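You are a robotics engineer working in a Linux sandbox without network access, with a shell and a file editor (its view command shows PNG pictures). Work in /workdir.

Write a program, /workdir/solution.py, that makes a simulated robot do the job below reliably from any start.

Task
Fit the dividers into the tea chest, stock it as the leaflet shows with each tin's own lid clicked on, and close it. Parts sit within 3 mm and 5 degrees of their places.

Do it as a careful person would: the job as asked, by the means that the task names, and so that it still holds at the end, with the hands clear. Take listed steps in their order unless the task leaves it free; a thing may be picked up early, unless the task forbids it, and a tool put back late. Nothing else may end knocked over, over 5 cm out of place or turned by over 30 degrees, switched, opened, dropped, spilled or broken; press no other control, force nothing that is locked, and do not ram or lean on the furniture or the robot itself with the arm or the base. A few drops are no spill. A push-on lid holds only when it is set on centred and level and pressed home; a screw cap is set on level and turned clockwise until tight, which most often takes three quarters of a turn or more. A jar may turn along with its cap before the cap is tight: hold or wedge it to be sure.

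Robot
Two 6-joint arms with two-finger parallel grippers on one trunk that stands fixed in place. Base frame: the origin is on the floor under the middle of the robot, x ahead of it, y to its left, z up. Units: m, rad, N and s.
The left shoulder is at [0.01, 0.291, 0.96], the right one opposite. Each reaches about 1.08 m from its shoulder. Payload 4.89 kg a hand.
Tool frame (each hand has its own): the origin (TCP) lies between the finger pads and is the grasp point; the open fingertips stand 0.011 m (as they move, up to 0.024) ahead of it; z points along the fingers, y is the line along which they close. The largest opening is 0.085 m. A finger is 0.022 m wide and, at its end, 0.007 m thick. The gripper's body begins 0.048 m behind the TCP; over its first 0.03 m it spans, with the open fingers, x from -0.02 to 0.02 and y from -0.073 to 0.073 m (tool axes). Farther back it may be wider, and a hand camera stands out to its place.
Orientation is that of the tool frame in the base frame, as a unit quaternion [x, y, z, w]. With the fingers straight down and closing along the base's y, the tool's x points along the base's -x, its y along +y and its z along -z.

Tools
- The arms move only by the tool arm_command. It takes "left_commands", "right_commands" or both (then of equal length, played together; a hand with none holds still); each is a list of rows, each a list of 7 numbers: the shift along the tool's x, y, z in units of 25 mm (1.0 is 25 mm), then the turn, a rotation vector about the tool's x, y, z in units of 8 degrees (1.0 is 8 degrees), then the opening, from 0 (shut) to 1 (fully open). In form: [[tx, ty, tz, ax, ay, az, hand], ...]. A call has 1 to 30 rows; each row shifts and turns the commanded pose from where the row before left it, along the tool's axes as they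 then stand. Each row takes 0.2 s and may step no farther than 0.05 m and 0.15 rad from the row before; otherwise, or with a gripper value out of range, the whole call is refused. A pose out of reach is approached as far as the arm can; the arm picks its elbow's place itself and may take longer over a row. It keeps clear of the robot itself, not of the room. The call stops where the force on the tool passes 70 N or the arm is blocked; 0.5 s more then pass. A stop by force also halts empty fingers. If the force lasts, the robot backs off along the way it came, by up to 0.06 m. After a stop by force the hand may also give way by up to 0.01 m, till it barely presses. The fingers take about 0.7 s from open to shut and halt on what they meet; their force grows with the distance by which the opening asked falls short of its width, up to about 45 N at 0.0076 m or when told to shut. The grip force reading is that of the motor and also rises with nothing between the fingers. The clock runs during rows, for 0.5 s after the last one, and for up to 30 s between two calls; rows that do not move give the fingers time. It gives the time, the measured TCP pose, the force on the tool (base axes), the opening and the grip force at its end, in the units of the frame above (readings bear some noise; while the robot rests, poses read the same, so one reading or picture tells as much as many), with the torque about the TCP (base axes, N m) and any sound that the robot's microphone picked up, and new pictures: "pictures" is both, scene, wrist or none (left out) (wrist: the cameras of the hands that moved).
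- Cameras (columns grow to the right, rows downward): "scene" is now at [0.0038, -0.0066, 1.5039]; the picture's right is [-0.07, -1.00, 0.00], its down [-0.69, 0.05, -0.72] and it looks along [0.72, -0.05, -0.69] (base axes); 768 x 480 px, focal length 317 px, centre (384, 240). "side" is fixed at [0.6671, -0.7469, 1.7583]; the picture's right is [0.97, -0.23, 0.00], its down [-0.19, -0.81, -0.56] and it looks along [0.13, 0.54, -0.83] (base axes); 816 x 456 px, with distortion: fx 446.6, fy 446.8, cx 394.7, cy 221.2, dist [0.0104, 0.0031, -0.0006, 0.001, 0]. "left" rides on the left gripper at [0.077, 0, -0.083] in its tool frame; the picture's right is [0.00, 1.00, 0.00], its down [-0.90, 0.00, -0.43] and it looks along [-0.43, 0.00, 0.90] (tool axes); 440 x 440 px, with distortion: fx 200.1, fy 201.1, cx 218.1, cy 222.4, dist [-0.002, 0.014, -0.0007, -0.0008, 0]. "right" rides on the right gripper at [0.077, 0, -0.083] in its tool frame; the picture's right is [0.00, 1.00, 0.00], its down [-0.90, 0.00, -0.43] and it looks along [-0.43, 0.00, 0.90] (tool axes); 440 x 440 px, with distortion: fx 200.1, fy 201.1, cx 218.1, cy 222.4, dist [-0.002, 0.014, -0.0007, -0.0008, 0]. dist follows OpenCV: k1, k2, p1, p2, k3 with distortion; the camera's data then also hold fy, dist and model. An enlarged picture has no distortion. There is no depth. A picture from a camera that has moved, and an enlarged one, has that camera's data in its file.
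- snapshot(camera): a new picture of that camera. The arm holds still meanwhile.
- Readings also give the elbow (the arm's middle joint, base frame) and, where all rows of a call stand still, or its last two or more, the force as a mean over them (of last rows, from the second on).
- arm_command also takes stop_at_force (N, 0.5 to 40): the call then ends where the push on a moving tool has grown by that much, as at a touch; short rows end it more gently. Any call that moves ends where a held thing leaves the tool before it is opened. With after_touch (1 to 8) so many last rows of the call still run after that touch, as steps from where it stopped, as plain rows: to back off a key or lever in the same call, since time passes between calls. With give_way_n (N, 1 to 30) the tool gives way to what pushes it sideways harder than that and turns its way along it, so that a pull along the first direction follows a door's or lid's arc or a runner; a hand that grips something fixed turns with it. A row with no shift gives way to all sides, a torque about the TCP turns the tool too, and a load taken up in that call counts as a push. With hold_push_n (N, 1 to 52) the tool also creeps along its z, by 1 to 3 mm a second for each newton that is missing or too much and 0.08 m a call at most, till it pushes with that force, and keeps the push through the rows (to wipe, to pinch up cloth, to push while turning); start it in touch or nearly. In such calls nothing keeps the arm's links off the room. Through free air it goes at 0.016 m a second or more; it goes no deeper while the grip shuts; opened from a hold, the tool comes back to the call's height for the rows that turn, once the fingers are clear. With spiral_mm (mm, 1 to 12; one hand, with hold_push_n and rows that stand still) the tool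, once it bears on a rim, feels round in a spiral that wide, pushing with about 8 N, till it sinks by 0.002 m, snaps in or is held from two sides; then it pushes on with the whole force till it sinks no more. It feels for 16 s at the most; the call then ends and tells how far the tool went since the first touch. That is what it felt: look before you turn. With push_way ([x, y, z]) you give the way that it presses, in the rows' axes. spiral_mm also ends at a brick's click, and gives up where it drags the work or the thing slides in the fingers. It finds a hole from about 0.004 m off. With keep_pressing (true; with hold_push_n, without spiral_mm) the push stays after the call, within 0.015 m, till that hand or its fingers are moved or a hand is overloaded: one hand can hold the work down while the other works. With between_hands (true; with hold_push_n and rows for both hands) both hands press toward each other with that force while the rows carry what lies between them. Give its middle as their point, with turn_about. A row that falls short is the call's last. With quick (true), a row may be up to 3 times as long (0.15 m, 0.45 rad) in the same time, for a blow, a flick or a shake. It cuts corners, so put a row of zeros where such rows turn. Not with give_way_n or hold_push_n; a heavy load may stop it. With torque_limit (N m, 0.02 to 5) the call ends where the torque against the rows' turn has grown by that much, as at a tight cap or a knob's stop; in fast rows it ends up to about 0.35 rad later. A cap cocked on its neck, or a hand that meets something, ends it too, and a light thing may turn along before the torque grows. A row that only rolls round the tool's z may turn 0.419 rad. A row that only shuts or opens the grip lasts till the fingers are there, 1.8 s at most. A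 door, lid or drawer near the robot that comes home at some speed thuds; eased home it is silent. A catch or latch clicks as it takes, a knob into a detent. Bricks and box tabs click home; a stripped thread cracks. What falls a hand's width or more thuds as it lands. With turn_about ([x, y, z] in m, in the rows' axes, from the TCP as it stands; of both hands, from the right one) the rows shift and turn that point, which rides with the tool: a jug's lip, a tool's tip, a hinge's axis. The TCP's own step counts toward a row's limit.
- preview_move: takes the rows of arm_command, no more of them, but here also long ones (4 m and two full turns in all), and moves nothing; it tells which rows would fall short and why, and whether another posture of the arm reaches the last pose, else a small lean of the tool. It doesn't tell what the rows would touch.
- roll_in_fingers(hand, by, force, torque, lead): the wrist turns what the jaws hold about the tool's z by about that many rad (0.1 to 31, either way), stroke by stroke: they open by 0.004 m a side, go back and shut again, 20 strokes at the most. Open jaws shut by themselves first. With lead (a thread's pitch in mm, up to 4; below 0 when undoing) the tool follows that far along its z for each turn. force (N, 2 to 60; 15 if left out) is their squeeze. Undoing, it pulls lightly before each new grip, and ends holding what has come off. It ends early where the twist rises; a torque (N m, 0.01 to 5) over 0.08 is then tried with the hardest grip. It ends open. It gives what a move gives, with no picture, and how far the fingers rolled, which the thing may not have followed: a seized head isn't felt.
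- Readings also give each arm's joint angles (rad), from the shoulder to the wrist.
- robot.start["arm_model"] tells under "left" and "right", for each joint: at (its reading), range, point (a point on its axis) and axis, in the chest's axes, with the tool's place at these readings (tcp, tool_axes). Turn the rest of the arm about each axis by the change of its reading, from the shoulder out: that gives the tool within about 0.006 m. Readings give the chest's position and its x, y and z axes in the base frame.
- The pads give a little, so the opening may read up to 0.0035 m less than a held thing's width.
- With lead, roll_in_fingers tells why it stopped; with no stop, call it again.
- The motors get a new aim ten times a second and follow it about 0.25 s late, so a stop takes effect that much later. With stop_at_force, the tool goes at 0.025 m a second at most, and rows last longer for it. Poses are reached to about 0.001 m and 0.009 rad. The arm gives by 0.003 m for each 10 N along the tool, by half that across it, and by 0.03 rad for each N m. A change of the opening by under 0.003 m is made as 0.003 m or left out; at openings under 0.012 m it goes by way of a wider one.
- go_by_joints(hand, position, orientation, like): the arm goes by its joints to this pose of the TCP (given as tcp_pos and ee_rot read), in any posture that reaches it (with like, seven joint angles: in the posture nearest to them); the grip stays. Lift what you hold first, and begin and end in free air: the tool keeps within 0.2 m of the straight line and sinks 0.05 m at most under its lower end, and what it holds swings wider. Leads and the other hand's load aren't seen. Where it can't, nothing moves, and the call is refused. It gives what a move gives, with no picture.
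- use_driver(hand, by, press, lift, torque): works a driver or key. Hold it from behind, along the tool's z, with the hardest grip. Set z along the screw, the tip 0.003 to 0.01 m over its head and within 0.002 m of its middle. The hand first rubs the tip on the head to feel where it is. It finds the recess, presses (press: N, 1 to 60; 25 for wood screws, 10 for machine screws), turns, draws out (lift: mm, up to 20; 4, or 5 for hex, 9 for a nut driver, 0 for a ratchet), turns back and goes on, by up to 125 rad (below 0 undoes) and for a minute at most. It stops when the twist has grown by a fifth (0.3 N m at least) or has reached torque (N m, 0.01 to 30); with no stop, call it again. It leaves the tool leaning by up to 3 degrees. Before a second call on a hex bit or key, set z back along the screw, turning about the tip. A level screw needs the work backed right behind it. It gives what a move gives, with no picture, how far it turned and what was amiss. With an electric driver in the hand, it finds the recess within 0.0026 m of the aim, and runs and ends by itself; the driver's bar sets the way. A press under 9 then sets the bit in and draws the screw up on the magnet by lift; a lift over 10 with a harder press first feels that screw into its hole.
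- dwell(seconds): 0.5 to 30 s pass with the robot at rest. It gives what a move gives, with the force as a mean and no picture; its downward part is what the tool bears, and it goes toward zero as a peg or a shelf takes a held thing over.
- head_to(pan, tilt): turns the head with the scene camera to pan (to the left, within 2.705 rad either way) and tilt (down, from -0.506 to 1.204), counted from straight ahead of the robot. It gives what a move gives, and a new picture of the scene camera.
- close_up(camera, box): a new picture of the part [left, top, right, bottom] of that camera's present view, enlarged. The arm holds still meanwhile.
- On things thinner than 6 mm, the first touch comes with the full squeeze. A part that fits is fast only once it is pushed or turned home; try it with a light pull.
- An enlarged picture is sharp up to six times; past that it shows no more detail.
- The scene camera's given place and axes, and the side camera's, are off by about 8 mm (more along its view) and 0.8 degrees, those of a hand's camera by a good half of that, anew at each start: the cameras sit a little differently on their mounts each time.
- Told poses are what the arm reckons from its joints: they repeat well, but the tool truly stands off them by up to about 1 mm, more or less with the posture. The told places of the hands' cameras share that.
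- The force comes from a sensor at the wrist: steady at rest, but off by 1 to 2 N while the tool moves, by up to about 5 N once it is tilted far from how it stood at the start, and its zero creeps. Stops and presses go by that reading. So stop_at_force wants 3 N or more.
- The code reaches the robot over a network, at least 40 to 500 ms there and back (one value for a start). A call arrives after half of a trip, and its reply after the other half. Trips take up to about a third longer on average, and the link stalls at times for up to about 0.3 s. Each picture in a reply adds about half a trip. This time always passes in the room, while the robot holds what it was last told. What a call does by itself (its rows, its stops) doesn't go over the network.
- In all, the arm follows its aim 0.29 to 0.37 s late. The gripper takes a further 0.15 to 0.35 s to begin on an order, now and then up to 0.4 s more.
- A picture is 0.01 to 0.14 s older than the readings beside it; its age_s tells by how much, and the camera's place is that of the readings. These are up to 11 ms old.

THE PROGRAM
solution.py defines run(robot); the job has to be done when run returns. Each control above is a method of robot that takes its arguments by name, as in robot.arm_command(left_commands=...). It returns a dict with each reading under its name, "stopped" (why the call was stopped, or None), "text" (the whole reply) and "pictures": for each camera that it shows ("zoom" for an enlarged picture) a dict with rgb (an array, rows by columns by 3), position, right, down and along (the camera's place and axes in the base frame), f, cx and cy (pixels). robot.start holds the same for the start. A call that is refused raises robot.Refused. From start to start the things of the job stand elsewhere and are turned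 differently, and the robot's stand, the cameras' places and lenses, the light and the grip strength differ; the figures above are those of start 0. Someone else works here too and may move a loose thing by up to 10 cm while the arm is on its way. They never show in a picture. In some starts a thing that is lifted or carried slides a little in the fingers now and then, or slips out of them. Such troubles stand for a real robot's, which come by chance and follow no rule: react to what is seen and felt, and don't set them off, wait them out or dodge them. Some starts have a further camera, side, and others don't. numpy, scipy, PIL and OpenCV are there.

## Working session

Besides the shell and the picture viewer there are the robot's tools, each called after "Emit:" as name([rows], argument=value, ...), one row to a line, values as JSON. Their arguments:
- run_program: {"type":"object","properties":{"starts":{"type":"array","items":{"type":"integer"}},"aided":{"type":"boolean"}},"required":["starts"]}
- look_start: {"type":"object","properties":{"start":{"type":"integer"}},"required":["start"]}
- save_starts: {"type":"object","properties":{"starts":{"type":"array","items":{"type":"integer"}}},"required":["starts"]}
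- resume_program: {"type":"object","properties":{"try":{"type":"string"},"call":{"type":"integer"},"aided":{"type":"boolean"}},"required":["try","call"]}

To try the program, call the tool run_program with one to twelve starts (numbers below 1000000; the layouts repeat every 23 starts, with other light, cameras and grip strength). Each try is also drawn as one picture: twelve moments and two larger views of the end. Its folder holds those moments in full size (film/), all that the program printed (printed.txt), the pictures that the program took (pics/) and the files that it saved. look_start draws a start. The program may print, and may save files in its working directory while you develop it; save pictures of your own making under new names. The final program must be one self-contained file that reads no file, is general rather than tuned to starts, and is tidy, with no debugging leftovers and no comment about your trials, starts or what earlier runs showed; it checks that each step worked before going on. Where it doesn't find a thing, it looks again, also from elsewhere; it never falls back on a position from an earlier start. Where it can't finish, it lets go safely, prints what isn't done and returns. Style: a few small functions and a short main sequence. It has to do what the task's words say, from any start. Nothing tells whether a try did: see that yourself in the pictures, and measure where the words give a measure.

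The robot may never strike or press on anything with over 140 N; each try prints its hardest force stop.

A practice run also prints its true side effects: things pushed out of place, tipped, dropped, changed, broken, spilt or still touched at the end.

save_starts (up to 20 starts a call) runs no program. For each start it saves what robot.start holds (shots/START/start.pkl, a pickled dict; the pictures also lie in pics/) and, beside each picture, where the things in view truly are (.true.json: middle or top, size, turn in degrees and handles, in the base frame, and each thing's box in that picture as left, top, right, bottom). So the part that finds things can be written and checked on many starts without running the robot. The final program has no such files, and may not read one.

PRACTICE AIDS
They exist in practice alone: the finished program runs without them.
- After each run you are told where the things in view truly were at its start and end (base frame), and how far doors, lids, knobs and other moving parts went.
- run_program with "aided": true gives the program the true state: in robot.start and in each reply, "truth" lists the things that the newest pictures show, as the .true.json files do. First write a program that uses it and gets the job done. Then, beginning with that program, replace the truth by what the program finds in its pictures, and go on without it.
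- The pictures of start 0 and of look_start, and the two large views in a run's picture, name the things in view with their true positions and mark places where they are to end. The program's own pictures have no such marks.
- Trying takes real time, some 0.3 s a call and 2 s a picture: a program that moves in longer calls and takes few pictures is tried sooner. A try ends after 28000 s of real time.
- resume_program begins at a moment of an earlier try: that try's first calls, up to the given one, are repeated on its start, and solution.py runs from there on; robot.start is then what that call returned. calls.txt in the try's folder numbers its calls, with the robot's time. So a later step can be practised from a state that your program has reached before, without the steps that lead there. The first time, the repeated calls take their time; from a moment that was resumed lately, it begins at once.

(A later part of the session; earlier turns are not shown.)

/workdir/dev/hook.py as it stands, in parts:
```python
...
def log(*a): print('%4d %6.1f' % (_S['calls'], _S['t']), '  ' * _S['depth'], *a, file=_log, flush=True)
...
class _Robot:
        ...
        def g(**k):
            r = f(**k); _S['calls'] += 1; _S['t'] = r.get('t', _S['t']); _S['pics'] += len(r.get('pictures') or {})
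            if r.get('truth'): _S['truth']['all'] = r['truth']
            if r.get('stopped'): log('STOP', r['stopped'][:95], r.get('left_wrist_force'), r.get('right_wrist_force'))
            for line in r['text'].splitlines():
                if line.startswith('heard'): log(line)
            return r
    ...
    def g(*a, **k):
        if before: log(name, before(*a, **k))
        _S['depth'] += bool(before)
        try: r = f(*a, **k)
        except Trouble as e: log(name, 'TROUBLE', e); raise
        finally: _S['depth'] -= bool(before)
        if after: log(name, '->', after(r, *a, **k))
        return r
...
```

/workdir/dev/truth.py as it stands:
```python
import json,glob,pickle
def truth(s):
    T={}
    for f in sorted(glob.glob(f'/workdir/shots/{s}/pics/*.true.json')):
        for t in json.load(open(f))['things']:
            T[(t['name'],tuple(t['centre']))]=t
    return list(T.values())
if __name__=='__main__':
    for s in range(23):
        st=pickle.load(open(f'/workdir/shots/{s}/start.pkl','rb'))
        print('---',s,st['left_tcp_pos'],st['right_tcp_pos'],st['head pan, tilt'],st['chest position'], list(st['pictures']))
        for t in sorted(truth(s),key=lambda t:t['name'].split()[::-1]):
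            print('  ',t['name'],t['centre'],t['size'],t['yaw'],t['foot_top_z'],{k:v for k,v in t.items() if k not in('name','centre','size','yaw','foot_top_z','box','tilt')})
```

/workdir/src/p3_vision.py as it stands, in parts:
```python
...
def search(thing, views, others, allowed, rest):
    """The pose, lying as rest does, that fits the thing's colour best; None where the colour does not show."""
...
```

```bash
cd /workdir && cat dev/hook.py dev/ev dev/lg dev/ed.py; cat dev/off.py | head -120; sed -n 1,60p dev/vw.py
```

```text
# ================================================================ dev hook
import time as _time, pickle as _pickle, traceback as _tb, os as _os
np.set_printoptions(precision=1, suppress=True, linewidth=200)
_log = open('log.txt', 'w'); _S = dict(calls=0, pics=0, t=0, truth={}, bench=None, depth=0)
def log(*a): print('%4d %6.1f' % (_S['calls'], _S['t']), '  ' * _S['depth'], *a, file=_log, flush=True)
def _p(T):
    if T is None: return 'None'
    return '[%.1f %.1f %.1f yaw %.1f tilt %.1f]' % (*T[:3, 3], np.arctan2(T[1, 0], T[0, 0]) / DEG, slope(T[:3, 2]))
def _true(thing):
    c = [t for t in _S['truth'].get('all', []) if thing.name.rstrip(' 123') == t['name']]
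    if not c or thing.pose is None: return ''
    t = min(c, key=lambda t: length(1000 * np.array(t['centre']) - TABLE_TOP - thing.at))
    return 'TRUE %s yaw %s tilt %s' % (1000 * np.array(t['centre']) - TABLE_TOP, t.get('yaw'), t.get('tilt'))
class _Robot:
    def __init__(s, r): s._r = r; s.start = r.start; s.Refused = r.Refused
    def __getattr__(s, name):
        f = getattr(s._r, name)
        def g(**k):
            r = f(**k); _S['calls'] += 1; _S['t'] = r.get('t', _S['t']); _S['pics'] += len(r.get('pictures') or {})
            if r.get('truth'): _S['truth']['all'] = r['truth']
            if r.get('stopped'): log('STOP', r['stopped'][:95], r.get('left_wrist_force'), r.get('right_wrist_force'))
            for line in r['text'].splitlines():
                if line.startswith('heard'): log(line)
            return r
        return g
def _wrap(owner, name, before=None, after=None):
    f = owner[name] if isinstance(owner, dict) else getattr(owner, name)
    def g(*a, **k):
        if before: log(name, before(*a, **k))
        _S['depth'] += bool(before)
        try: r = f(*a, **k)
        except Trouble as e: log(name, 'TROUBLE', e); raise
        finally: _S['depth'] -= bool(before)
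        if after: log(name, '->', after(r, *a, **k))
        return r
    owner.__setitem__(name, g) if isinstance(owner, dict) else setattr(owner, name, g)
def _state(bench):
    return dict(things=[{k: ((bench.things.index(v) if v in bench.things[:20] else None) if isinstance(v, Thing) else v) for k, v in vars(t).items() if k != 'shape'} for t in bench.things[:20]], table=bench.table, room=bench.room.pose,
                 eyes=[(e.error, e.table, e.mount) for e in [bench.head] + [a.eye for a in bench.arms]], widths=[a.width for a in bench.arms],
                 arms=[({k: v for k, v in a.reading.items() if k.startswith(a.side)}, a.load and bench.things.index(a.load), a.grip) for a in bench.arms])
def _save(bench, thing):
    _pickle.dump({**_state(bench), 'thing': bench.things.index(thing)}, open('state_%04d.pkl' % _S['calls'], 'wb'))
    return thing.name + ' cpu %.0f pics %d' % (_time.process_time(), _S['pics'])
_views = open('views.pkl', 'wb'); _look = Bench.look
def _looked(b, eye, points):
    v = _look(b, eye, points); v.n = _S['n'] = _S.get('n', -1) + 1
    _pickle.dump({**_state(b), 'eye': eye.name, 'truth': _S['truth'].get('all'), 'call': _S['calls']}, _views); _views.flush()
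    return v
Bench.look = _looked
_G = globals()
_wrap(_G, 'fit', _save)
_wrap(_G, 'find_again', _save)
_wrap(_G, 'make_room', lambda b, t: t.name)
_wrap(_G, 'review', lambda b, t: '')
_wrap(_G, 'hand_over', lambda b, a: a.side)
_wrap(_G, 'free_hands', lambda b: '')
_wrap(_G, 'solve_mounts', None, lambda r, T, s: '%s n %d' % (_p(r), len(s)))
_wrap(_G, 'mark_votes', None, lambda r, *a: r.round(2).tolist())
_wrap(_G, 'take', lambda b, t: t.name + _p(t.pose), lambda r, b, t: 'opening %.1f force %.1f grip %s' % (r.arm.opening, r.arm.reading[r.arm.side + '_grip_force'], _p(r.arm.grip)))
_wrap(_G, 'set_down', lambda b, a, f: a.load.name)
_wrap(_G, 'press', lambda b, t, p, f, d=None: '%s at %s force %d drag %s' % (t.name, (inv(t.pose) @ pose(p))[:3, 3], f, d is not None and (carried(d, p[None])[0] - p, round(gap(d, pose())[1], 1))))
def _fault(r, b, t):
    seat = nearest_twin(t, b.chest.pose @ t.seat); d = (carried(t.pose, t.shape.top) - carried(seat, t.shape.top)) @ b.chest.pose[:3, :3]
    tr = [x for x in _S['truth'].get('all', []) if x['name'] == 'tea chest']; me = [x for x in _S['truth'].get('all', []) if x['name'] == t.name.rstrip(' 123')]; true = ''
    if tr and me:
        me = min(me, key=lambda x: length(1000 * np.array(x['centre']) - TABLE_TOP - t.at))
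        true = 'TRUE %s t%s' % (1000 * (np.array(me['centre']) - tr[0]['centre']) @ b.chest.pose[:3, :3] - t.seat[:3, 3], me.get('tilt'))
    return '%s off %s proud %.1f turn %.1f %s %s' % (t.name, d.mean(0), d[:, 2].max(), gap(t.pose, seat)[1], 'PUSH' if r else 'ok', true)
_wrap(_G, 'remedy', None, _fault)
_wrap(Planner, 'best', None, lambda r, s: '%s cost %.1f tilt %.0f open %.0f final %s' % (r.arm.side, r.cost, slope(-r.tool[:3, 2]), r.opening, r.final))
_wrap(Planner, 'onward', None, lambda r, s, *a: 'tool %s drop %.1f final %s' % (_p(r[0] @ DOWN), r[1], r[2]))
_wrap(Arm, 'feel', None, lambda r, a, g, f: 'short %.1f err %s %.2f F %s twist %.2f' % (r, (a.pose - g)[:3, 3], gap(a.pose, g)[1], a.reading[a.side + '_wrist_force'], a.twist))
_wrap(_G, 'hover', None, lambda r, b, a, f: 'F %s twist %.2f' % (a.reading[a.side + '_wrist_force'], a.twist))
_wrap(Bench, 'survey', lambda b, **k: '', lambda r, b, **k: [t.name for t in b.things if t.pose is None])
_wrap(Bench, 'seek', lambda b, t, *a: t.name + str(a), lambda r, b, t, *a: _p(t.pose) + _true(t))
_sighting = sighting
def sighting(thing, T, views, *a, **k):
    r = _sighting(thing, T, views, *a, **k)
    if any(v.eye.arm for v in views): log('  see', [v.n for v in views], thing.name, _p(r.pose), 'moved %.1f %.1f' % gap(T, r.pose), 'fill %.2f edges %.2f' % (r.fill, r.edges), _true(Thing(thing.name, None, pose=r.pose)))
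    return r
_check_grip = check_grip
def check_grip(b, arm, *a):
    old = arm.grip; r = _check_grip(b, arm, *a); R = arm.grip[:3, :3] @ old[:3, :3].T
    log('grip change', (arm.grip - old)[:3, 3], 'turn %.1f slid %.1f' % (np.arctan2(R[0, 2], R[0, 0]) / DEG, r)); return r
_run = run
def run(robot):
    robot = _Robot(robot)
    try:
        if RESUME:
            st = _pickle.load(open(RESUME, 'rb')); _S['calls'] = int(RESUME[-8:-4])
            first = _pickle.load(open('/workdir/shots/0/start.pkl', 'rb'))
            now = robot.dwell(seconds=0.5); _S['calls'] += 0
            pics = {n: robot.snapshot(camera=n)['pictures'][n] for n in ('scene', 'left', 'right')}
            robot.start = {**first, **now, 'pictures': pics}
            bench = Bench(robot); bench.table = st['table']; bench.room = Thing('room', room_shape(*(bench.table[0] + 25), bench.table[1, 0] + 90), pose=st['room'])
            for t, d in zip(bench.things, st['things']):
                vars(t).update({k: x for k, x in d.items() if k != 'colour'}); t.host = None if d['host'] is None else bench.things[d['host']]
            for e, v in zip([bench.head] + [a.eye for a in bench.arms], st['eyes']): e.error, e.table, e.mount = v
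            for a, w in zip(bench.arms, st['widths']): a.width = w
            resumed(bench, bench.things[st['thing']])
        elif DRILL:
            drill(robot)
        else:
            _run(robot)
    except Exception:
        log(_tb.format_exc()); print(_tb.format_exc().splitlines()[-1])
    log('END cpu %.0f pics %d' % (_time.process_time(), _S['pics']))
def _attempt(f, bench, *a):
    try: f(bench, *a); log('DRILL OK')
    except Trouble as e:
        log('DRILL FAILED', e)
        try: free_hands(bench)
        except Trouble: pass
def _topple(bench, thing):
    log('DRILL topple', thing.name); bench.survey()
    if thing in bench.dividers:
        arm = take(bench, thing).arm
        spot = Planner(bench, thing).free_spots(bench.arms, spin(Z, range(0, 360, 30)))[1]
        tools = raised(spot, 55) @ spin(X, 25) @ inv(arm.grip)
        arm.travel(tools[(arm.posture(tools)[0] + gap(arm.pose, tools)[1] / 200).argmin()], bench.known())
        arm.release(40); arm.go(arm.above(arm.pose, bench.known(), 50))
    else:
        thing.pose = thing.pose @ spin(X, 180)
        for _ in range(1 + (thing.shape is LID or _rng.random() < 0.3)):
            set_down(bench, take(bench, thing).arm, False)
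    find_again(bench, thing)
_rng = np.random.default_rng(_os.getpid()); _send = Arm.send; _dropped = set()
def _sent(arm, rows, **k):
    t = arm.load
    if DRILL == 'drops' and t and len(rows) > 8 and not k and t.name not in _dropped:
        _dropped.add(t.name)
        if _rng.random() < 0.4:
            n = int(_rng.integers(2, len(rows) - 2)); log('DRILL drop', t.name, 'row', n, 'of', len(rows))
            arm.load, arm.width = None, min(arm.opening + 14, 85); arm.aim = arm.home
            _send(arm, rows[:n] + [r[:6] + [arm.width / 85] for r in rows[n:n + 3]]); arm.aim = arm.pose
            t.pose = arm.pose @ arm.grip; raise Trouble('drill drop')
    return _send(arm, rows, **k)
Arm.send = _sent
def drill(robot):
    bench = Bench(robot); prepare(bench); (tins, lids), cartons = lay_out(bench)
    if DRILL == 'drops':
        for t in bench.dividers + tins: _attempt(fit, bench, t)
        for t, l in zip(tins, lids): _attempt(close_tin, bench, t, l)
        for t in cartons: _attempt(fit, bench, t)
        _attempt(review, bench, lids + cartons); _attempt(fit, bench, bench.cover)
    else:
        i = int(_rng.integers(4))
        for t in bench.dividers[:2] if _rng.random() < 0.45 else [tins[i], lids[i], cartons[i]]:
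            _attempt(_topple, bench, t)
            _attempt(close_tin, bench, tins[i], t) if t.shape is LID else _attempt(fit, bench, t)
    free_hands(bench)
def resumed(bench, thing):
    order = bench.dividers + sorted(bench.tins.values(), key=lambda t: -abs(t.seat[0, 3]) - t.seat[0, 3] / -100) 
    order += [bench.lids[t.colour] for t in order[4:]] + sorted(bench.cartons.values(), key=lambda t: abs(t.seat[0, 3]) + t.seat[0, 3] / 100) + [bench.cover]
    if RECOVER == 1: find_again(bench, thing)
    if RECOVER == 2: return review(bench, [t for t in order[8:16] if t.host is bench.chest]), free_hands(bench)
    for t in order[order.index(thing):][:LIMIT]:
        if t is bench.cover: review(bench, order[8:16])
        close_tin(bench, bench.tins[t.colour], t) if t.shape is LID else fit(bench, t)
    free_hands(bench)
#!/bin/bash
# ev RUN [from to]: notable events
awk -v a=${2:-0} -v b=${3:-99999} '$1+0>=a && $1+0<=b || $1!~/^[0-9]+$/' /workdir/runs/$1*/log.txt | grep -hE "DRILL drop|DRILL FAIL|TROUBLE|PUSH|make_room|hand_over [lr]|seek ->|END|left the tool|Error|Trouble|solve_mounts -> None|find_again [a-z]" | grep -vE "(set_down|best|send|hand_over|fit|find_again|free_hands) TROUBLE|STOP" | sed -E 's/^ *([0-9]+) +[0-9.]+ +/\1 /; s/ +/ /g; s/tea bag //; s/ cpu [0-9]+ pics [0-9]+$//; s/ yaw / y/g; s/ tilt / t/g' | cut -c1-130
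#!/bin/bash
# lg RUN from to [grep -v pattern]
awk -v a=${2:-0} -v b=${3:-99999} '$1+0>=a && $1+0<=b || $1!~/^[0-9]+$/' /workdir/runs/$1*/log.txt | grep -vE "${4:-NOTHING}" | sed -E 's/^ *([0-9]+) +[0-9.]+ +/\1 /; s/ tilt 0\.0//g; s/ tilt 0$//; s/stopped in row ([0-9]+) \([a-z ]+\): /r\1 /; s/the force on the tool changed by as much as was asked; the comma/touch/; s/ +/ /g; s/final True/F/; s/tea bag //; s/ yaw / y/g; s/ tilt / t/g' | cut -c1-${W:-170}
def edit(name, *pairs):
    import glob
    p=glob.glob(f'/workdir/src/{name}*.py')[0] if name!='hook' else '/workdir/dev/hook.py'; s=open(p).read()
    for a,b in pairs:
        if isinstance(a,tuple):
            i=s.index(a[0]); j=s.index(a[1],i) if a[1] else len(s); s=s[:i]+b+s[j:]
        else:
            assert a in s,a
            s=s.replace(a,b)
    open(p,'w').write(s)
import sys,glob,json,time; sys.path.insert(0,'/workdir/dev')
from geo import load
from truth import truth
from PIL import Image
exec(''.join(open(f'/workdir/src/{n}.py').read() for n in('p1_geometry','p2_things','p3_vision','p4_arm','p5_bench','p6_plan')))
np.set_printoptions(precision=2,suppress=True,linewidth=170)
class FakeEye:
    def __init__(s,trust=1): s.error=np.eye(4); s.table=None; s.trust=trust; s.blur=.6
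def draw(view,things,gain=1.4,scale=2,matches=None):
    im=cv2.resize(np.clip(view.rgb*gain,0,255).astype(np.uint8),None,fx=scale,fy=scale,interpolation=cv2.INTER_CUBIC)
    for t in things:
        if t.pose is None: continue
        eye=(inv(t.pose)@view.pose)[:3,3]
        for p in t.shape.outline:
            pts=p.contours(eye)[0]; pts=pts[~np.any([q.hides(eye,pts,-.3) for q in t.shape.parts],0)]
            for u,v in (view.project(carried(t.pose,pts))+.5)*scale:
                if 0<=u<im.shape[1]-1 and 0<=v<im.shape[0]-1: im[int(v):int(v)+1+(scale>1),int(u):int(u)+1+(scale>1)]=(0,255,255) if t.colour not in('teal','white') else (255,0,255)
    return im
def sheet(ims,n,f='/tmp/a.png'):
    h=max(i.shape[0] for i in ims); w=max(i.shape[1] for i in ims); W=np.zeros((h*((len(ims)+n-1)//n),w*n,3),np.uint8)
    for k,i in enumerate(ims): W[k//n*h:k//n*h+i.shape[0],k%n*w:k%n*w+i.shape[1]]=i
    Image.fromarray(W).save(f)
def true_things(s):
    out=[]
    for t in truth(s%23):
        n=t['name']; c=n.split()[0]
        sh,col=(COVER,'wood') if n=='tea chest lid' else (CHEST,'wood') if n=='tea chest' else (LONG,'tan') if c=='long' else (SHORT,'tan') if c=='short' else (LID,c) if 'lid' in n else (TIN,c) if 'tin' in n else (CARTON,c)
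        T=pose(1000*np.array(t['centre'])-TABLE_TOP)@spin(Z,t['yaw'])
        if sh is LID: T[2,3]=5.5
        out.append(Thing(n,sh,col,T))
    return out
def dataset():
    for d in sorted(glob.glob('/workdir/runs/01[23]_*')):
        s=int(d.split('start')[1]); fs=sorted(glob.glob(d+'/pics/*zoom.png')); eyes=[FakeEye() for i in range(3)]
        views=[View(load(f),eyes[0 if i<5 else 1 if i<9 else 2]) for i,f in enumerate(fs)]
        things=true_things(s); g=grid(np.arange(650,1000,8),np.arange(-400,500,8),[0.])
        for e in eyes:
            px=[]
            for v in views:
                if v.eye is e:
                    uv=v.project(g); ok=v.inside(uv)&~v.hidden(g,things,12); px.append(pick(v.rgb,uv[ok]))
            e.table=np.median(np.concatenate(px),0)
        yield s,views,eyes,things
def calibrated():
    import pickle; cal=pickle.load(open('/workdir/dev/cal.pkl','rb'))
    for s,views,eyes,things in dataset():
        [t for t in things if t.shape is CHEST][0].pose=cal[s][0]
        for e,x in zip(eyes,cal[s][1]): e.error=x
        yield s,views,eyes,things
def feats(sh):
    r,g,b=np.moveaxis(np.log(sh+0.1),-1,0); return np.stack([r-g,b-g,(r+g+b)/3-0.1],-1)
from PIL import ImageDraw
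def rectv(v,T,xr,yr,res,step=10,gain=1.6):
    xs=np.arange(*xr,res); ys=np.arange(yr[1],yr[0],-res); g=grid(ys,xs,[0.])[:,[1,0,2]]
    im=Image.fromarray(np.clip(gain*pick(v.rgb,v.project(carried(T,g))),0,255).astype(np.uint8).reshape(len(ys),len(xs),3)); d=ImageDraw.Draw(im)
    for x in np.arange(np.ceil(xr[0]/step)*step,xr[1],step):
        u=(x-xr[0])/res; d.line([u,0,u,8],fill='cyan'); d.text((u+1,8),'%g'%x,fill='cyan')
        for y in np.arange(np.ceil(yr[0]/step)*step,yr[1],step): d.point((u,(yr[1]-y)/res),fill='cyan')
    for y in np.arange(np.ceil(yr[0]/step)*step,yr[1],step):
        w=(yr[1]-y)/res; d.line([0,w,8,w],fill='cyan'); d.text((9,w-4),'%g'%y,fill='cyan')
    return np.array(im)
import pickle
class _R: pass
class Run:
    """Offline access to the views of a dev run: Run('016_start24').view(n) / .bench(n)"""
    def __init__(s,name):
        s.dir=glob.glob(f'/workdir/runs/{name}*')[0]; s.files=sorted(glob.glob(s.dir+'/pics/*zoom.png'),key=lambda f:int(f.split('/')[-1].split('_')[0])); s.states=[]
        with open(s.dir+'/views.pkl','rb') as f:
            try:
                while True: s.states.append(pickle.load(f))
            except EOFError: pass
        s.files=s.files[len(s.files)-len(s.states):]
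    def bench(s,n):
        st=s.states[n]; r=_R(); r.start=pickle.load(open('/workdir/shots/0/start.pkl','rb')); b=Bench(r); b.table=st['table']; b.room=Thing('room',None if b.table is None else room_shape(*(b.table[0]+25),b.table[1,0]+90),pose=st['room'])
        for t,d in zip(b.things,st['things']):
            vars(t).update({k:x for k,x in d.items() if k!='colour'}); t.host=None if d['host'] is None else b.things[d['host']]
        for e,v in zip([b.head]+[a.eye for a in b.arms],st['eyes']): e.error,e.table,e.mount=v
        for a,w,(rd,ld,g) in zip(b.arms,st['widths'],st['arms']):
            a.width,a.reading,a.grip=w,rd,g; a.aim=a.pose; a.load=None if ld is None else b.things[ld]
        return b
    def view(s,n):
        b=s.bench(n); eye={'scene':b.head,'left':b.arms[0].eye,'right':b.arms[1].eye}[s.states[n]['eye']]
        v=View(load(s.files[n]),eye,[a.hand for a in b.arms if eye.arm in(None,a)]); v.n=n; return v
    def truth(s,n,name): return [(1000*np.array(t['centre'])-TABLE_TOP,t.get('yaw'),t.get('tilt')) for t in s.states[n]['truth'] or [] if t['name']==name.rstrip(' 123')]
def named(b,name): return [t for t in b.things if t.name.startswith(name)][0]
def ps(T): return '[%.1f %.1f %.1f yaw %.1f tilt %.1f]' % (*T[:3, 3], np.arctan2(T[1, 0], T[0, 0]) / DEG, slope(T[:3, 2]))
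# vw.py RUN n n n ... : sheet of views with the believed poses drawn
exec(open('/workdir/dev/off.py').read())
r=Run(sys.argv[1]); ims=[]; plain='-p' in sys.argv
for n in [int(a) for a in sys.argv[2:] if a!='-p']:
    v=r.view(n); b=r.bench(n)
    im=draw(v,[] if plain else b.things,scale=1)
    if im.shape[1]>600: im=cv2.resize(im,(704,440))
    cv2.putText(im,'%d c%d'%(n,r.states[n]['call']),(5,15),0,0.5,(255,255,0)); ims.append(im)
rows=[[]]
for im in ims:
    if sum(i.shape[1] for i in rows[-1])+im.shape[1]>1600: rows.append([])
    rows[-1].append(im)
sheet([np.hstack(x) for x in rows],1)
```

```bash
cd /workdir && W=210 dev/lg 020_start55 36 66; echo ------; W=210 dev/lg 020_start56 150 180; echo -----; W=210 dev/lg 020_start64 174 204
```

```text
36 fit long divider cpu 32 pics 20
36 survey 
37 survey -> []
37 take long divider[784.8 364.6 28.0 y-89.0]
37 best -> left cost 2.5 t0 open 20 F
40 see [19] rack [733.2 364.2 0.0 y-88.9] moved 0.8 0.1 fill 0.49 edges 0.85 
40 see [19] long divider [784.2 365.0 28.0 y-88.9] moved 0.1 0.0 fill 0.97 edges 0.78 TRUE [785. 365. 28.] y-89.0
40 best -> left cost 2.0 t0 open 20 F
42 feel -> short 0.5 err [-0.4 -0.3 0. ] 0.29 F [1.7, -0.5, 0.9] twist 0.06
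43 take -> opening 4.0 force 33.2 grip [0.3 0.0 22.0 y180.0 t180.0]
43 set_down long divider
43 onward -> tool [886.8 79.0 52.0 y-91.2] drop 0.0 F
45 see [20] tea chest [886.5 79.6 37.0 y-91.2] moved 0.4 0.0 fill 0.97 edges 0.68 TRUE [887. 79. 37.] y-91.0
47 see [21, 22] tea chest [886.6 79.5 37.0 y-91.2] moved 0.3 0.0 fill 0.86 edges 0.68 TRUE [887. 79. 37.] y-91.0
47 see [21, 22] tea chest [886.6 79.5 37.0 y88.8] moved 8.7 0.0 fill 0.86 edges 0.68 TRUE [887. 79. 37.] y-91.0
47 see [21, 22] tea chest [886.6 79.5 37.0 y88.8] moved 8.7 0.0 fill 0.86 edges 0.68 TRUE [887. 79. 37.] y-91.0
47 see [21, 22] tea chest [886.6 79.5 37.0 y88.8] moved 8.6 0.0 fill 0.86 edges 0.68 TRUE [887. 79. 37.] y-91.0
47 see [21, 22] tea chest [886.6 79.5 37.0 y88.8] moved 8.6 0.0 fill 0.86 edges 0.68 TRUE [887. 79. 37.] y-91.0
48 see [23] long divider [886.3 80.5 110.5 y-91.1 t0.2] moved 0.1 0.0 fill 0.84 edges 0.82 TRUE [886. 79. 104.] y-91.0
48 grip change [ 1.3 -0.5 0.4] turn -0.0 slid 1.4
48 onward -> tool [887.0 78.0 52.4 y-91.2] drop 0.0 F
49 hover -> F [0.5, -0.2, -0.3] twist 0.01
50 feel -> short 1.2 err [0.1 0.5 1.1] 0.37 F [1.2, 2.2, 3.0] twist -0.07
51 STOP r6 touchn [1.3, -0.4, 1.7] [0.0, 0.1, -0.5]
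51 feel -> short 54.5 err [ 0.1 0.1 54.5] 0.61 F [1.3, -0.4, 1.7] twist -0.05
55 see [24] tea chest [887.0 77.4 37.0 y-91.2] moved 2.2 0.0 fill 0.90 edges 0.70 TRUE [887. 77. 37.] y-91.0
57 see [25, 26] tea chest [887.0 77.4 37.0 y-91.2] moved 2.2 0.0 fill 0.78 edges 0.69 TRUE [887. 77. 37.] y-91.0
57 see [25, 26] tea chest [887.0 77.4 37.0 y-91.2] moved 6.5 0.1 fill 0.78 edges 0.69 TRUE [887. 77. 37.] y-91.0
57 see [25, 26] tea chest [887.0 77.4 37.0 y-91.2] moved 6.5 0.1 fill 0.78 edges 0.69 TRUE [887. 77. 37.] y-91.0
57 see [25, 26] tea chest [887.0 77.4 37.0 y-91.2] moved 6.1 0.2 fill 0.78 edges 0.69 TRUE [887. 77. 37.] y-91.0
57 see [25, 26] tea chest [887.0 77.4 37.0 y-91.2] moved 6.1 0.1 fill 0.78 edges 0.69 TRUE [887. 77. 37.] y-91.0
60 see [28] tea chest [887.0 77.3 37.0 y-91.2] moved 0.1 0.0 fill 0.84 edges 0.69 TRUE [887. 77. 37.] y-91.0
62 see [29, 30] tea chest [887.0 77.3 37.0 y-91.2] moved 0.1 0.0 fill 0.76 edges 0.71 TRUE [887. 77. 37.] y-91.0
63 see [27, 31] long divider [886.7 74.1 28.4 y-91.3 t2.1] moved 5.7 2.1 fill 0.21 edges 0.31 TRUE [887. 77. 76.] y-91.0 t9
63 find_again long divider cpu 48 pics 34
63 free_hands 
66 survey 
------
150 see [64] tea chest [851.0 101.2 37.0 y-104.1] moved 0.4 0.0 fill 0.93 edges 0.65 TRUE [851. 101. 37.] y-104.0
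152 see [65, 66] tea chest [851.1 101.3 37.0 y-104.1] moved 0.2 0.0 fill 0.84 edges 0.66 TRUE [851. 101. 37.] y-104.0
152 see [65, 66] tea chest [851.1 101.2 37.0 y75.9] moved 1.3 0.2 fill 0.84 edges 0.64 TRUE [851. 101. 37.] y-104.0
152 see [65, 66] tea chest [851.1 101.2 37.0 y75.9] moved 1.3 0.2 fill 0.84 edges 0.64 TRUE [851. 101. 37.] y-104.0
152 see [65, 66] tea chest [851.1 101.2 37.0 y-104.1] moved 1.4 0.2 fill 0.84 edges 0.64 TRUE [851. 101. 37.] y-104.0
152 see [65, 66] tea chest [851.1 101.3 37.0 y-104.1] moved 1.4 0.2 fill 0.84 edges 0.64 TRUE [851. 101. 37.] y-104.0
153 see [63, 67] short divider 1 [865.2 157.4 30.0 y-14.4 t0.8] moved 0.2 0.9 fill 0.56 edges 0.95 TRUE [865. 157. 30.] y166.0
153 remedy -> short divider 1 off [ 0.5 -0. -0. ] proud 0.1 turn 1.1 ok TRUE [ 0.3 -0.1 -0. ] t0
153 DRILL OK
153 fit short divider 2 cpu 96 pics 70
153 survey 
155 survey -> []
155 take short divider 2[692.4 419.3 28.0 y-99.2]
155 best -> left cost 4.6 t0 open 20 F
158 see [69] rack [708.2 415.1 0.0 y-99.3] moved 1.8 0.1 fill 0.65 edges 0.77 
158 see [69] short divider 2 [691.5 417.9 28.0 y-99.2] moved 0.1 0.0 fill 0.98 edges 0.68 TRUE [691. 418. 28.] y-99.0
158 best -> left cost 4.5 t0 open 20 F
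160 feel -> short 1.2 err [0.9 0.6 0.5] 0.20 F [-0.7, -0.1, 0.3] twist -0.03
161 take -> opening 3.9 force 24.9 grip [-28.3 0.0 22.4 y180.0 t180.0]
161 set_down short divider 2
161 onward -> tool [823.6 108.1 52.4 y-14.1] drop 0.0 F
163 see [70] tea chest [851.5 101.1 37.0 y-104.1] moved 0.5 0.0 fill 0.78 edges 0.54 TRUE [851. 101. 37.] y-104.0
165 see [71, 72] tea chest [851.6 101.2 37.0 y-104.1] moved 0.6 0.0 fill 0.77 edges 0.64 TRUE [851. 101. 37.] y-104.0
165 see [71, 72] tea chest [851.6 101.2 37.0 y-104.1] moved 6.2 0.2 fill 0.77 edges 0.61 TRUE [851. 101. 37.] y-104.0
165 see [71, 72] tea chest [851.6 101.2 37.0 y-104.1] moved 6.2 0.2 fill 0.77 edges 0.61 TRUE [851. 101. 37.] y-104.0
165 see [71, 72] tea chest [851.5 101.2 37.0 y75.9] moved 6.8 0.5 fill 0.77 edges 0.61 TRUE [851. 101. 37.] y-104.0
165 see [71, 72] tea chest [851.5 101.2 37.0 y75.9] moved 6.8 0.5 fill 0.77 edges 0.61 TRUE [851. 101. 37.] y-104.0
166 see [73] short divider 2 [851.7 100.5 111.4 y-13.9 t0.7] moved 0.1 0.1 fill 0.68 edges 0.86 TRUE [852. 100. 111.] y166.0
166 grip change [-0.3 -0.2 -0.1] turn 0.6 slid 0.8
166 onward -> tool [823.6 108.3 52.0 y-14.1 t0.6] drop 0.0 F
167 hover -> F [-0.3, 0.3, 0.0] twist -0.07
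168 feel -> short 1.8 err [0.3 0.1 1.7] 0.39 F [-3.5, 0.8, 3.7] twist -0.20
169 STOP r9 touchn [0.6, 0.1, 1.0] [-0.4, -0.8, -0.1]
169 feel -> short 45.0 err [ 0.6 0. 45. ] 0.57 F [0.6, 0.1, 1.0] twist -0.10
173 see [74] tea chest [852.4 101.2 37.0 y-104.1] moved 0.9 0.0 fill 0.82 edges 0.65 TRUE [852. 101. 37.] y-104.0
175 see [75, 76] tea chest [852.4 101.1 37.0 y-104.1] moved 0.9 0.0 fill 0.79 edges 0.67 TRUE [852. 101. 37.] y-104.0
175 see [75, 76] tea chest [852.4 101.1 37.0 y75.9] moved 7.0 0.1 fill 0.79 edges 0.66 TRUE [852. 101. 37.] y-104.0
175 see [75, 76] tea chest [852.4 101.1 37.0 y75.9] moved 7.0 0.1 fill 0.79 edges 0.66 TRUE [852. 101. 37.] y-104.0
175 see [75, 76] tea chest [852.4 101.1 37.0 y75.9] moved 7.2 0.1 fill 0.79 edges 0.66 TRUE [852. 101. 37.] y-104.0
175 see [75, 76] tea chest [852.4 101.1 37.0 y75.9] moved 7.2 0.1 fill 0.79 edges 0.66 TRUE [852. 101. 37.] y-104.0
178 see [78] tea chest [852.5 100.8 37.0 y-104.1] moved 0.4 0.1 fill 0.85 edges 0.65 TRUE [852. 101. 37.] y-104.0
180 see [79, 80] tea chest [852.5 100.8 37.0 y-104.1] moved 0.4 0.1 fill 0.81 edges 0.67 TRUE [852. 101. 37.] y-104.0
180 see [79, 80] tea chest [852.5 100.8 37.0 y75.9] moved 6.8 0.3 fill 0.81 edges 0.65 TRUE [852. 101. 37.] y-104.0
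180 see [79, 80] tea chest [852.5 100.8 37.0 y75.9] moved 6.8 0.3 fill 0.81 edges 0.65 TRUE [852. 101. 37.] y-104.0
180 see [79, 80] tea chest [852.5 100.8 37.0 y-104.1] moved 6.0 0.7 fill 0.81 edges 0.65 TRUE [852. 101. 37.] y-104.0
180 see [79, 80] tea chest [852.5 100.8 37.0 y-104.1] moved 6.0 0.7 fill 0.81 edges 0.65 TRUE [852. 101. 37.] y-104.0
-----
179 see [69, 70, 71] short divider 3 [732.7 -222.5 22.7 y44.8 t0.5] moved 2.6 3.1 fill 0.91 edges 0.55 TRUE [ 734. -222. 22.] y45.0
179 see [69, 70, 71] short divider 3 [732.8 -222.5 22.7 y44.8 t0.5] moved 2.7 3.0 fill 0.91 edges 0.55 TRUE [ 734. -222. 22.] y45.0
179 see [69, 70, 71] short divider 3 [732.9 -222.4 22.7 y44.8 t179.5] moved 2.9 3.0 fill 0.91 edges 0.53 TRUE [ 734. -222. 22.] y45.0
179 see [69, 70, 71] short divider 3 [732.8 -222.5 22.7 y44.8 t179.6] moved 2.8 3.0 fill 0.91 edges 0.53 TRUE [ 734. -222. 22.] y45.0
179 see [69, 70, 71] short divider 3 [832.1 157.9 30.0 y4.3] moved 0.0 0.0 fill 0.00 edges 0.00 TRUE [832. 159. 30.] y5.0
179 see [69, 70, 71] short divider 3 [832.1 157.9 30.0 y4.3] moved 0.0 0.0 fill 0.00 edges 0.00 TRUE [832. 159. 30.] y5.0
179 see [69, 70, 71] short divider 3 [836.5 100.1 30.0 y4.3] moved 0.0 0.0 fill 0.26 edges 0.00 TRUE [836. 100. 30.] y4.0
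179 see [69, 70, 71] short divider 3 [836.5 100.1 30.0 y4.3] moved 0.0 0.0 fill 0.26 edges 0.00 TRUE [836. 100. 30.] y4.0
179 see [69, 70, 71] short divider 3 [842.4 40.4 25.8 y-0.5 t1.9] moved 4.8 5.2 fill 0.06 edges 0.21 TRUE [836. 100. 30.] y4.0
179 see [69, 70, 71] short divider 3 [841.3 46.2 24.1 y-8.6 t6.9] moved 7.1 14.4 fill 0.09 edges 0.22 TRUE [836. 100. 30.] y4.0
179 see [69, 70, 71] short divider 3 [732.6 -222.6 22.0 y44.8] moved 0.2 0.0 fill 0.91 edges 0.51 TRUE [ 734. -222. 22.] y45.0
179 mark_votes -> [0.15, -0.88]
179 seek -> [732.6 -222.6 22.0 y44.8]TRUE [ 734. -222. 22.] y45.0
179 take short divider 3[732.6 -222.6 22.0 y44.8]
179 best -> right cost 4.5 t0 open 20 F
182 see [72] short divider 3 [732.9 -222.3 22.0 y44.9] moved 0.4 0.1 fill 0.95 edges 0.71 TRUE [ 734. -222. 22.] y45.0
182 best -> right cost 4.4 t0 open 20 F
184 feel -> short 0.9 err [-0.3 0.7 -0.3] 0.34 F [0.5, -0.1, 0.3] twist 0.05
185 take -> opening 4.0 force 23.0 grip [-28.7 0.0 21.6 y180.0 t180.0]
185 set_down short divider 3
185 onward -> tool [812.3 40.1 51.6 y4.3] drop 0.0 F
187 see [73] tea chest [836.1 99.3 37.0 y-85.6] moved 0.9 0.1 fill 0.75 edges 0.63 TRUE [837. 100. 37.] y-85.0
189 see [74, 75] tea chest [836.1 99.6 37.0 y-85.6] moved 0.6 0.1 fill 0.77 edges 0.61 TRUE [837. 100. 37.] y-85.0
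189 see [74, 75] tea chest [836.1 99.6 37.0 y94.4] moved 6.2 0.5 fill 0.77 edges 0.58 TRUE [837. 100. 37.] y-85.0
189 see [74, 75] tea chest [836.1 99.6 37.0 y94.4] moved 6.2 0.5 fill 0.77 edges 0.58 TRUE [837. 100. 37.] y-85.0
189 see [74, 75] tea chest [836.1 99.6 37.0 y-85.6] moved 6.2 0.5 fill 0.77 edges 0.58 TRUE [837. 100. 37.] y-85.0
189 see [74, 75] tea chest [836.1 99.6 37.0 y-85.6] moved 6.2 0.5 fill 0.77 edges 0.58 TRUE [837. 100. 37.] y-85.0
190 see [76] short divider 3 [842.0 41.7 111.4 y4.0 t0.4] moved 0.1 0.1 fill 0.67 edges 0.90 TRUE [843. 42. 111.] y4.0
190 grip change [ 0.1 -0.6 -0. ] turn 0.3 slid 0.8
190 onward -> tool [811.9 39.9 51.4 y4.4 t0.3] drop 0.0 F
191 hover -> F [0.7, 0.0, -0.3] twist 0.12
192 feel -> short 1.9 err [0. 0.4 1.9] 0.56 F [-2.2, -1.3, 2.9] twist -0.05
193 STOP r9 touch [-0.5, 0.1, -0.1] [0.7, -0.1, 0.3]
193 feel -> short 45.2 err [ 1.1 0.5 45.2] 0.42 F [0.7, -0.1, 0.3] twist -0.12
198 see [77] tea chest [836.4 95.5 37.0 y-85.2] moved 3.8 0.4 fill 0.73 edges 0.65 TRUE [836. 95. 37.] y-85.0
200 see [78, 79] tea chest [836.4 95.3 37.0 y-85.2] moved 4.0 0.4 fill 0.72 edges 0.61 TRUE [836. 95. 37.] y-85.0
200 see [78, 79] tea chest [836.4 95.3 37.0 y94.8] moved 4.5 0.7 fill 0.72 edges 0.59 TRUE [836. 95. 37.] y-85.0
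200 see [78, 79] tea chest [836.4 95.3 37.0 y94.8] moved 4.5 0.7 fill 0.72 edges 0.59 TRUE [836. 95. 37.] y-85.0
200 see [78, 79] tea chest [836.4 95.3 37.0 y94.8] moved 4.4 0.7 fill 0.72 edges 0.59 TRUE [836. 95. 37.] y-85.0
200 see [78, 79] tea chest [836.4 95.3 37.0 y94.8] moved 4.4 0.7 fill 0.72 edges 0.59 TRUE [836. 95. 37.] y-85.0
203 see [81] tea chest [836.3 95.4 37.0 y-85.2] moved 0.2 0.0 fill 0.73 edges 0.67 TRUE [836. 95. 37.] y-85.0
```

```bash
cd /workdir && cat > /tmp/ins.py <<'EOF'
import re,glob,numpy as np
np.set_printoptions(precision=1,suppress=True)
def nums(s): return [float(x) for x in re.findall(r'-?\d+\.?\d*',s)]
for f in sorted(glob.glob('/workdir/runs/0[12][79,0]_*/log.txt')):
    L=open(f).read().splitlines(); cur=None
    for i,l in enumerate(L):
        if 'take -> opening' in l: g=nums(l.split('take ->')[1])
        if re.search(r'set_down [a-z]',l) and 'TROUBLE' not in l: cur=l.split('set_down ')[1]
        if 'onward ->' in l: on=l
        if 'hover -> F' in l and cur and 'divider' in cur and 'final True' in on:
            h=nums(l.split('->')[1]); yaw=np.radians(nums(on.split('->')[1])[3])
            fs=[x for x in L[i+1:i+6] if 'feel ->' in x][:2]
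            if len(fs)<2: continue
            a=nums(fs[0].split('->')[1]); b=nums(fs[1].split('->')[1])
            R=np.array([[np.cos(yaw),np.sin(yaw),0],[-np.sin(yaw),np.cos(yaw),0],[0,0,1]])
            print(f.split('/')[3][:3]+f.split('/')[3][9:],l.split()[0],cur[:5],'grip %4.1f x %5.1f'%(g[1],g[2]),'err',R@a[1:4],'dF',R@(np.array(a[5:8])-h[:3]),'dT %.2f'%(a[8]-h[3]),'| short %.1f'%b[0],R@np.array(b[5:8]))
EOF
python3 /tmp/ins.py
```

```text
01947 681 short grip 37.9 x  28.9 err [-0.4 -0.4 -0.4] dF [-0.6  0.1  0. ] dT -0.08 | short 3.4 [ 0.3 -0.2  4.5]
01948 94 long  grip 24.8 x  -0.5 err [ 0.2  0.3 -0.6] dF [-0.1 -0.6  0.5] dT 0.00 | short 2.7 [ 0.9 -1.7  5.5]
01948 215 short grip 24.7 x  29.3 err [ 0.7  0.1 -1.2] dF [-0.6  0.2  0.2] dT -0.04 | short 2.8 [0.  1.  5.1]
02055 49 long  grip 33.2 x   0.3 err [-0.5  0.1  1.1] dF [-2.4  0.6  3.3] dT -0.08 | short 54.5 [0.4 1.3 1.7]
02055 85 long  grip 33.5 x  -0.1 err [-0.5 -0.2 -0.4] dF [ 1.6  0.2 -0.2] dT 0.24 | short 2.5 [0.3 0.4 5.8]
02055 111 short grip 33.6 x -28.3 err [-0.   0.1 -0.1] dF [ 0.3 -0.2  1.2] dT 0.03 | short 2.2 [ 0.2 -0.3  4.8]
02055 137 short grip 32.8 x -28.9 err [ 0.3  0.2 -0.4] dF [0.1 0.2 0.6] dT -0.01 | short 2.4 [-0.8  0.1  4.6]
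02055 179 short grip 33.2 x -11.5 err [-0.7 -0.7 -0.2] dF [ 0.9 -0.2 -0.6] dT 0.04 | short 14.9 [ 4.1 -1.2  3.5]
02056 89 long  grip 25.5 x  -0.2 err [-0.4 -0.2  1. ] dF [-0.2 -0.3 -0.4] dT -0.01 | short 2.1 [-0.6  0.3  3.1]
02056 139 short grip 25.1 x  29.1 err [-0.8 -0.5 -1. ] dF [0.  0.2 0.5] dT 0.04 | short 3.7 [-1.8 -0.2  7.5]
02056 167 short grip 24.9 x -28.3 err [0.3 0.2 1.7] dF [-3.2 -0.3  3.7] dT -0.13 | short 45.0 [0.6 0.2 1. ]
02056 203 short grip 25.7 x -31.7 err [-0.2 -0.  -0.1] dF [ 0.3 -0.1  0.4] dT 0.02 | short 3.4 [0.  0.  7.1]
02056 231 short grip 25.6 x -28.8 err [0.4 0.5 1. ] dF [-0.  -0.6  0.1] dT 0.07 | short 3.1 [-0.4 -0.1  2.9]
02057 67 long  grip 18.5 x -28.7 err [-0.4  0.5 -0.3] dF [ 0.7  0.3 -0.2] dT 0.12 | short 3.3 [-1.6 -0.   7.3]
02057 98 short grip 19.6 x  28.7 err [0.1 0.5 0. ] dF [-0.5 -0.9  0.4] dT -0.07 | short 3.1 [-0.6 -0.6  4.8]
02057 126 short grip 19.3 x  28.6 err [-0.2 -0.2 -0.7] dF [0.2 0.6 0.5] dT 0.03 | short 3.0 [-1.1 -0.9  6.4]
02057 167 short grip 19.3 x  28.6 err [-0.5  0.1 -0.4] dF [0.9 0.4 0.3] dT 0.14 | short 2.9 [-1.5 -0.3  6.8]
02058 663 short grip 27.2 x  28.8 err [-0.5  0.4  0.5] dF [ 0.1 -0.5  0.2] dT 0.03 | short 2.7 [1.4 0.4 5.4]
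02061 125 long  grip 21.7 x  -0.4 err [ 0.6 -0.6  0.6] dF [2.5 1.8 1.7] dT 0.13 | short 49.2 [0.  0.6 2.7]
02061 191 long  grip 22.0 x   0.3 err [ 1.   0.2 -0.6] dF [-0.5 -0.9  0.4] dT -0.08 | short 3.1 [-0.5  1.9  5.2]
02061 219 short grip 21.9 x  30.1 err [ 0.1  0.  -0.8] dF [-0.2 -0.3 -0.2] dT 0.00 | short 3.3 [1.2 0.4 8.9]
02063 49 long  grip 37.5 x  -0.0 err [ 0.5 -0.5 -0.5] dF [1.2 0.6 1. ] dT 0.17 | short 2.0 [-0.4 -0.   5.2]
02063 77 short grip 36.5 x  29.3 err [ 0.4  0.4 -0.1] dF [-0.3 -1.3  0.2] dT -0.05 | short 2.7 [-1.1 -0.4  5.6]
02063 235 short grip 36.9 x  29.3 err [-0.2 -0.3 -1.4] dF [0.8 0.5 0.4] dT 0.08 | short 2.6 [-0.7  0.3  7.1]
02063 263 short grip 37.0 x  28.8 err [-0.1  0.1 -0.2] dF [ 0.2 -0.4  0.4] dT 0.04 | short 3.0 [-1.2  0.   5.7]
02064 67 long  grip 23.8 x   0.1 err [-0.3  0.5 -1. ] dF [0.3 0.2 0. ] dT 0.04 | short 1.9 [-1.  -2.   5.6]
02064 95 short grip 23.0 x  29.0 err [0.4 0.3 0.2] dF [ 0.3 -0.1  0.7] dT 0.03 | short 3.1 [-1.5  0.5  4.9]
02064 121 short grip 22.9 x  28.0 err [-0.1  0.2 -0.6] dF [-0.5 -0.3  0.1] dT -0.10 | short 2.9 [-1.8  0.2  5.4]
02064 191 short grip 23.0 x -28.7 err [0.  0.4 1.9] dF [-3.  -1.1  3.2] dT -0.17 | short 45.2 [ 0.7 -0.2  0.3]
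02064 263 short grip 23.4 x -28.0 err [-0.6  0.3 -0.8] dF [ 0.3 -0.3  0. ] dT 0.04 | short 2.4 [-2.2  0.7  3.9]
```

```bash
cd /workdir && dev/ev 020_start61 | cut -c1-150 | head -90
```

```text
43 DRILL drop long divider row 9 of 19
44 hover TROUBLE drill drop
44 find_again long divider
54 seek -> [780.5 261.0 22.0 y67.0 t180.0]TRUE [781. 261. 22.] y-113.0 t0
87 find_again long divider
113 seek -> [790.9 278.4 22.0 y-113.2 t0.0]TRUE [791. 279. 22.] y-113.0 t0
139 find_again long divider
149 seek -> [828.4 92.7 48.3 y-171.0 t79.7]TRUE [829. 93. 49.] y-171.0 t75
156 hand_over right
179 seek -> [815.2 269.8 22.0 y14.7 t0.0]TRUE [815. 270. 22.] y-165.0 t0
239 DRILL drop short divider 2 row 17 of 20
240 hover TROUBLE drill drop
240 find_again short divider 2
250 seek -> [840.2 87.2 29.7 y123.7 t0.4]TRUE [839. 89. 30.] y-56.0 t0
270 DRILL drop short divider 3 row 12 of 21
271 hover TROUBLE drill drop
271 find_again short divider 3
281 seek -> [793.2 214.3 2.0 y109.0 t90.0]TRUE [793. 214. 2.] y-71.0 t90
289 take TROUBLE the fingers did not close on the short divider 3
289 find_again short divider 3
299 seek -> [792.2 213.1 2.0 y-70.1 t90.0]TRUE [792. 214. 2.] y-70.0 t90
307 hand_over left
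309 take TROUBLE no way to take the short divider 3
309 find_again short divider 3
309 onward TROUBLE no way to set the short divider 3 down
309 hover TROUBLE no way to set the short divider 3 down
322 seek -> [729.8 226.0 2.0 y176.0 t90.0]TRUE [730. 227. 2.] y-4.0 t90
331 hand_over right
334 take TROUBLE no way to take the short divider 3
334 find_again short divider 3
334 onward TROUBLE no way to set the short divider 3 down
334 hover TROUBLE no way to set the short divider 3 down
346 seek -> [737.5 237.0 2.0 y-18.4 t90.0]TRUE [738. 237. 2.] y162.0 t90
354 take TROUBLE the fingers did not close on the short divider 3
354 find_again short divider 3
364 seek -> [738.3 238.7 2.0 y-17.6 t90.0]TRUE [738. 239. 2.] y162.0 t90
372 take TROUBLE the fingers did not close on the short divider 3
372 find_again short divider 3
382 seek -> [739.6 241.5 2.0 y163.0 t90.0]TRUE [740. 242. 2.] y163.0 t90
390 take TROUBLE the fingers did not close on the short divider 3
390 find_again short divider 3
400 seek -> [740.7 245.4 2.0 y-15.5 t90.0]TRUE [741. 246. 2.] y164.0 t90
408 take TROUBLE the fingers did not close on the short divider 3
408 find_again short divider 3
418 seek -> [742.0 248.6 2.0 y-14.2 t90.0]TRUE [742. 249. 2.] y166.0 t90
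426 take TROUBLE the fingers did not close on the short divider 3
426 find_again short divider 3
436 seek -> [742.6 251.1 2.0 y167.3 t90.0]TRUE [743. 252. 2.] y167.0 t90
444 hand_over left
447 take TROUBLE no way to take the short divider 3
447 find_again short divider 3
447 onward TROUBLE no way to set the short divider 3 down
447 hover TROUBLE no way to set the short divider 3 down
460 seek -> [731.1 227.3 2.0 y-2.0 t90.0]TRUE [731. 228. 2.] y-2.0 t90
469 hand_over right
472 take TROUBLE no way to take the short divider 3
472 find_again short divider 3
472 onward TROUBLE no way to set the short divider 3 down
472 hover TROUBLE no way to set the short divider 3 down
484 seek -> [733.9 226.9 2.0 y-5.3 t90.0]TRUE [734. 227. 2.] y175.0 t90
493 hand_over right
516 seek -> [731.6 233.9 22.0 y-0.2 t0.0]TRUE [732. 234. 22.] y180.0 t0
516 DRILL FAILED the short divider 3 could not be fitted
626 DRILL drop blue tin lid row 8 of 27
627 hover TROUBLE drill drop
627 find_again blue tin lid
643 seek -> [865.0 -303.2 12.0 y8.2 t165.2]
663 seek -> [708.8 -82.4 5.4 y83.2 t0.0]
697 remedy -> blue tin lid off [ 1.4 -1.8 -1.3] proud -1.1 turn 0.5 PUSH 
718 DRILL drop green tin lid row 19 of 25
719 hover TROUBLE drill drop
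719 find_again green tin lid
729 seek -> [880.5 96.7 33.6 y-111.1 t109.6]TRUE [881. 98. 33.] y-6.0 t110
729 take TROUBLE no way to take the green tin lid
729 make_room green tin lid
729 take TROUBLE no way to take the short divider 3
729 make_room TROUBLE no way to take the short divider 3
729 find_again green tin lid
739 seek -> [880.5 96.8 33.5 y66.3 t109.6]TRUE [881. 98. 33.] y-6.0 t110
739 take TROUBLE no way to take the green tin lid
739 make_room green tin lid
739 take TROUBLE no way to take the short divider 3
739 make_room TROUBLE no way to take the short divider 3
739 find_again green tin lid
749 seek -> [880.5 96.7 33.5 y-106.0 t109.5]TRUE [881. 98. 33.] y-6.0 t110
749 take TROUBLE no way to take the green tin lid
749 make_room green tin lid
749 take TROUBLE no way to take the short divider 3
749 make_room TROUBLE no way to take the short divider 3
749 find_again green tin lid
```

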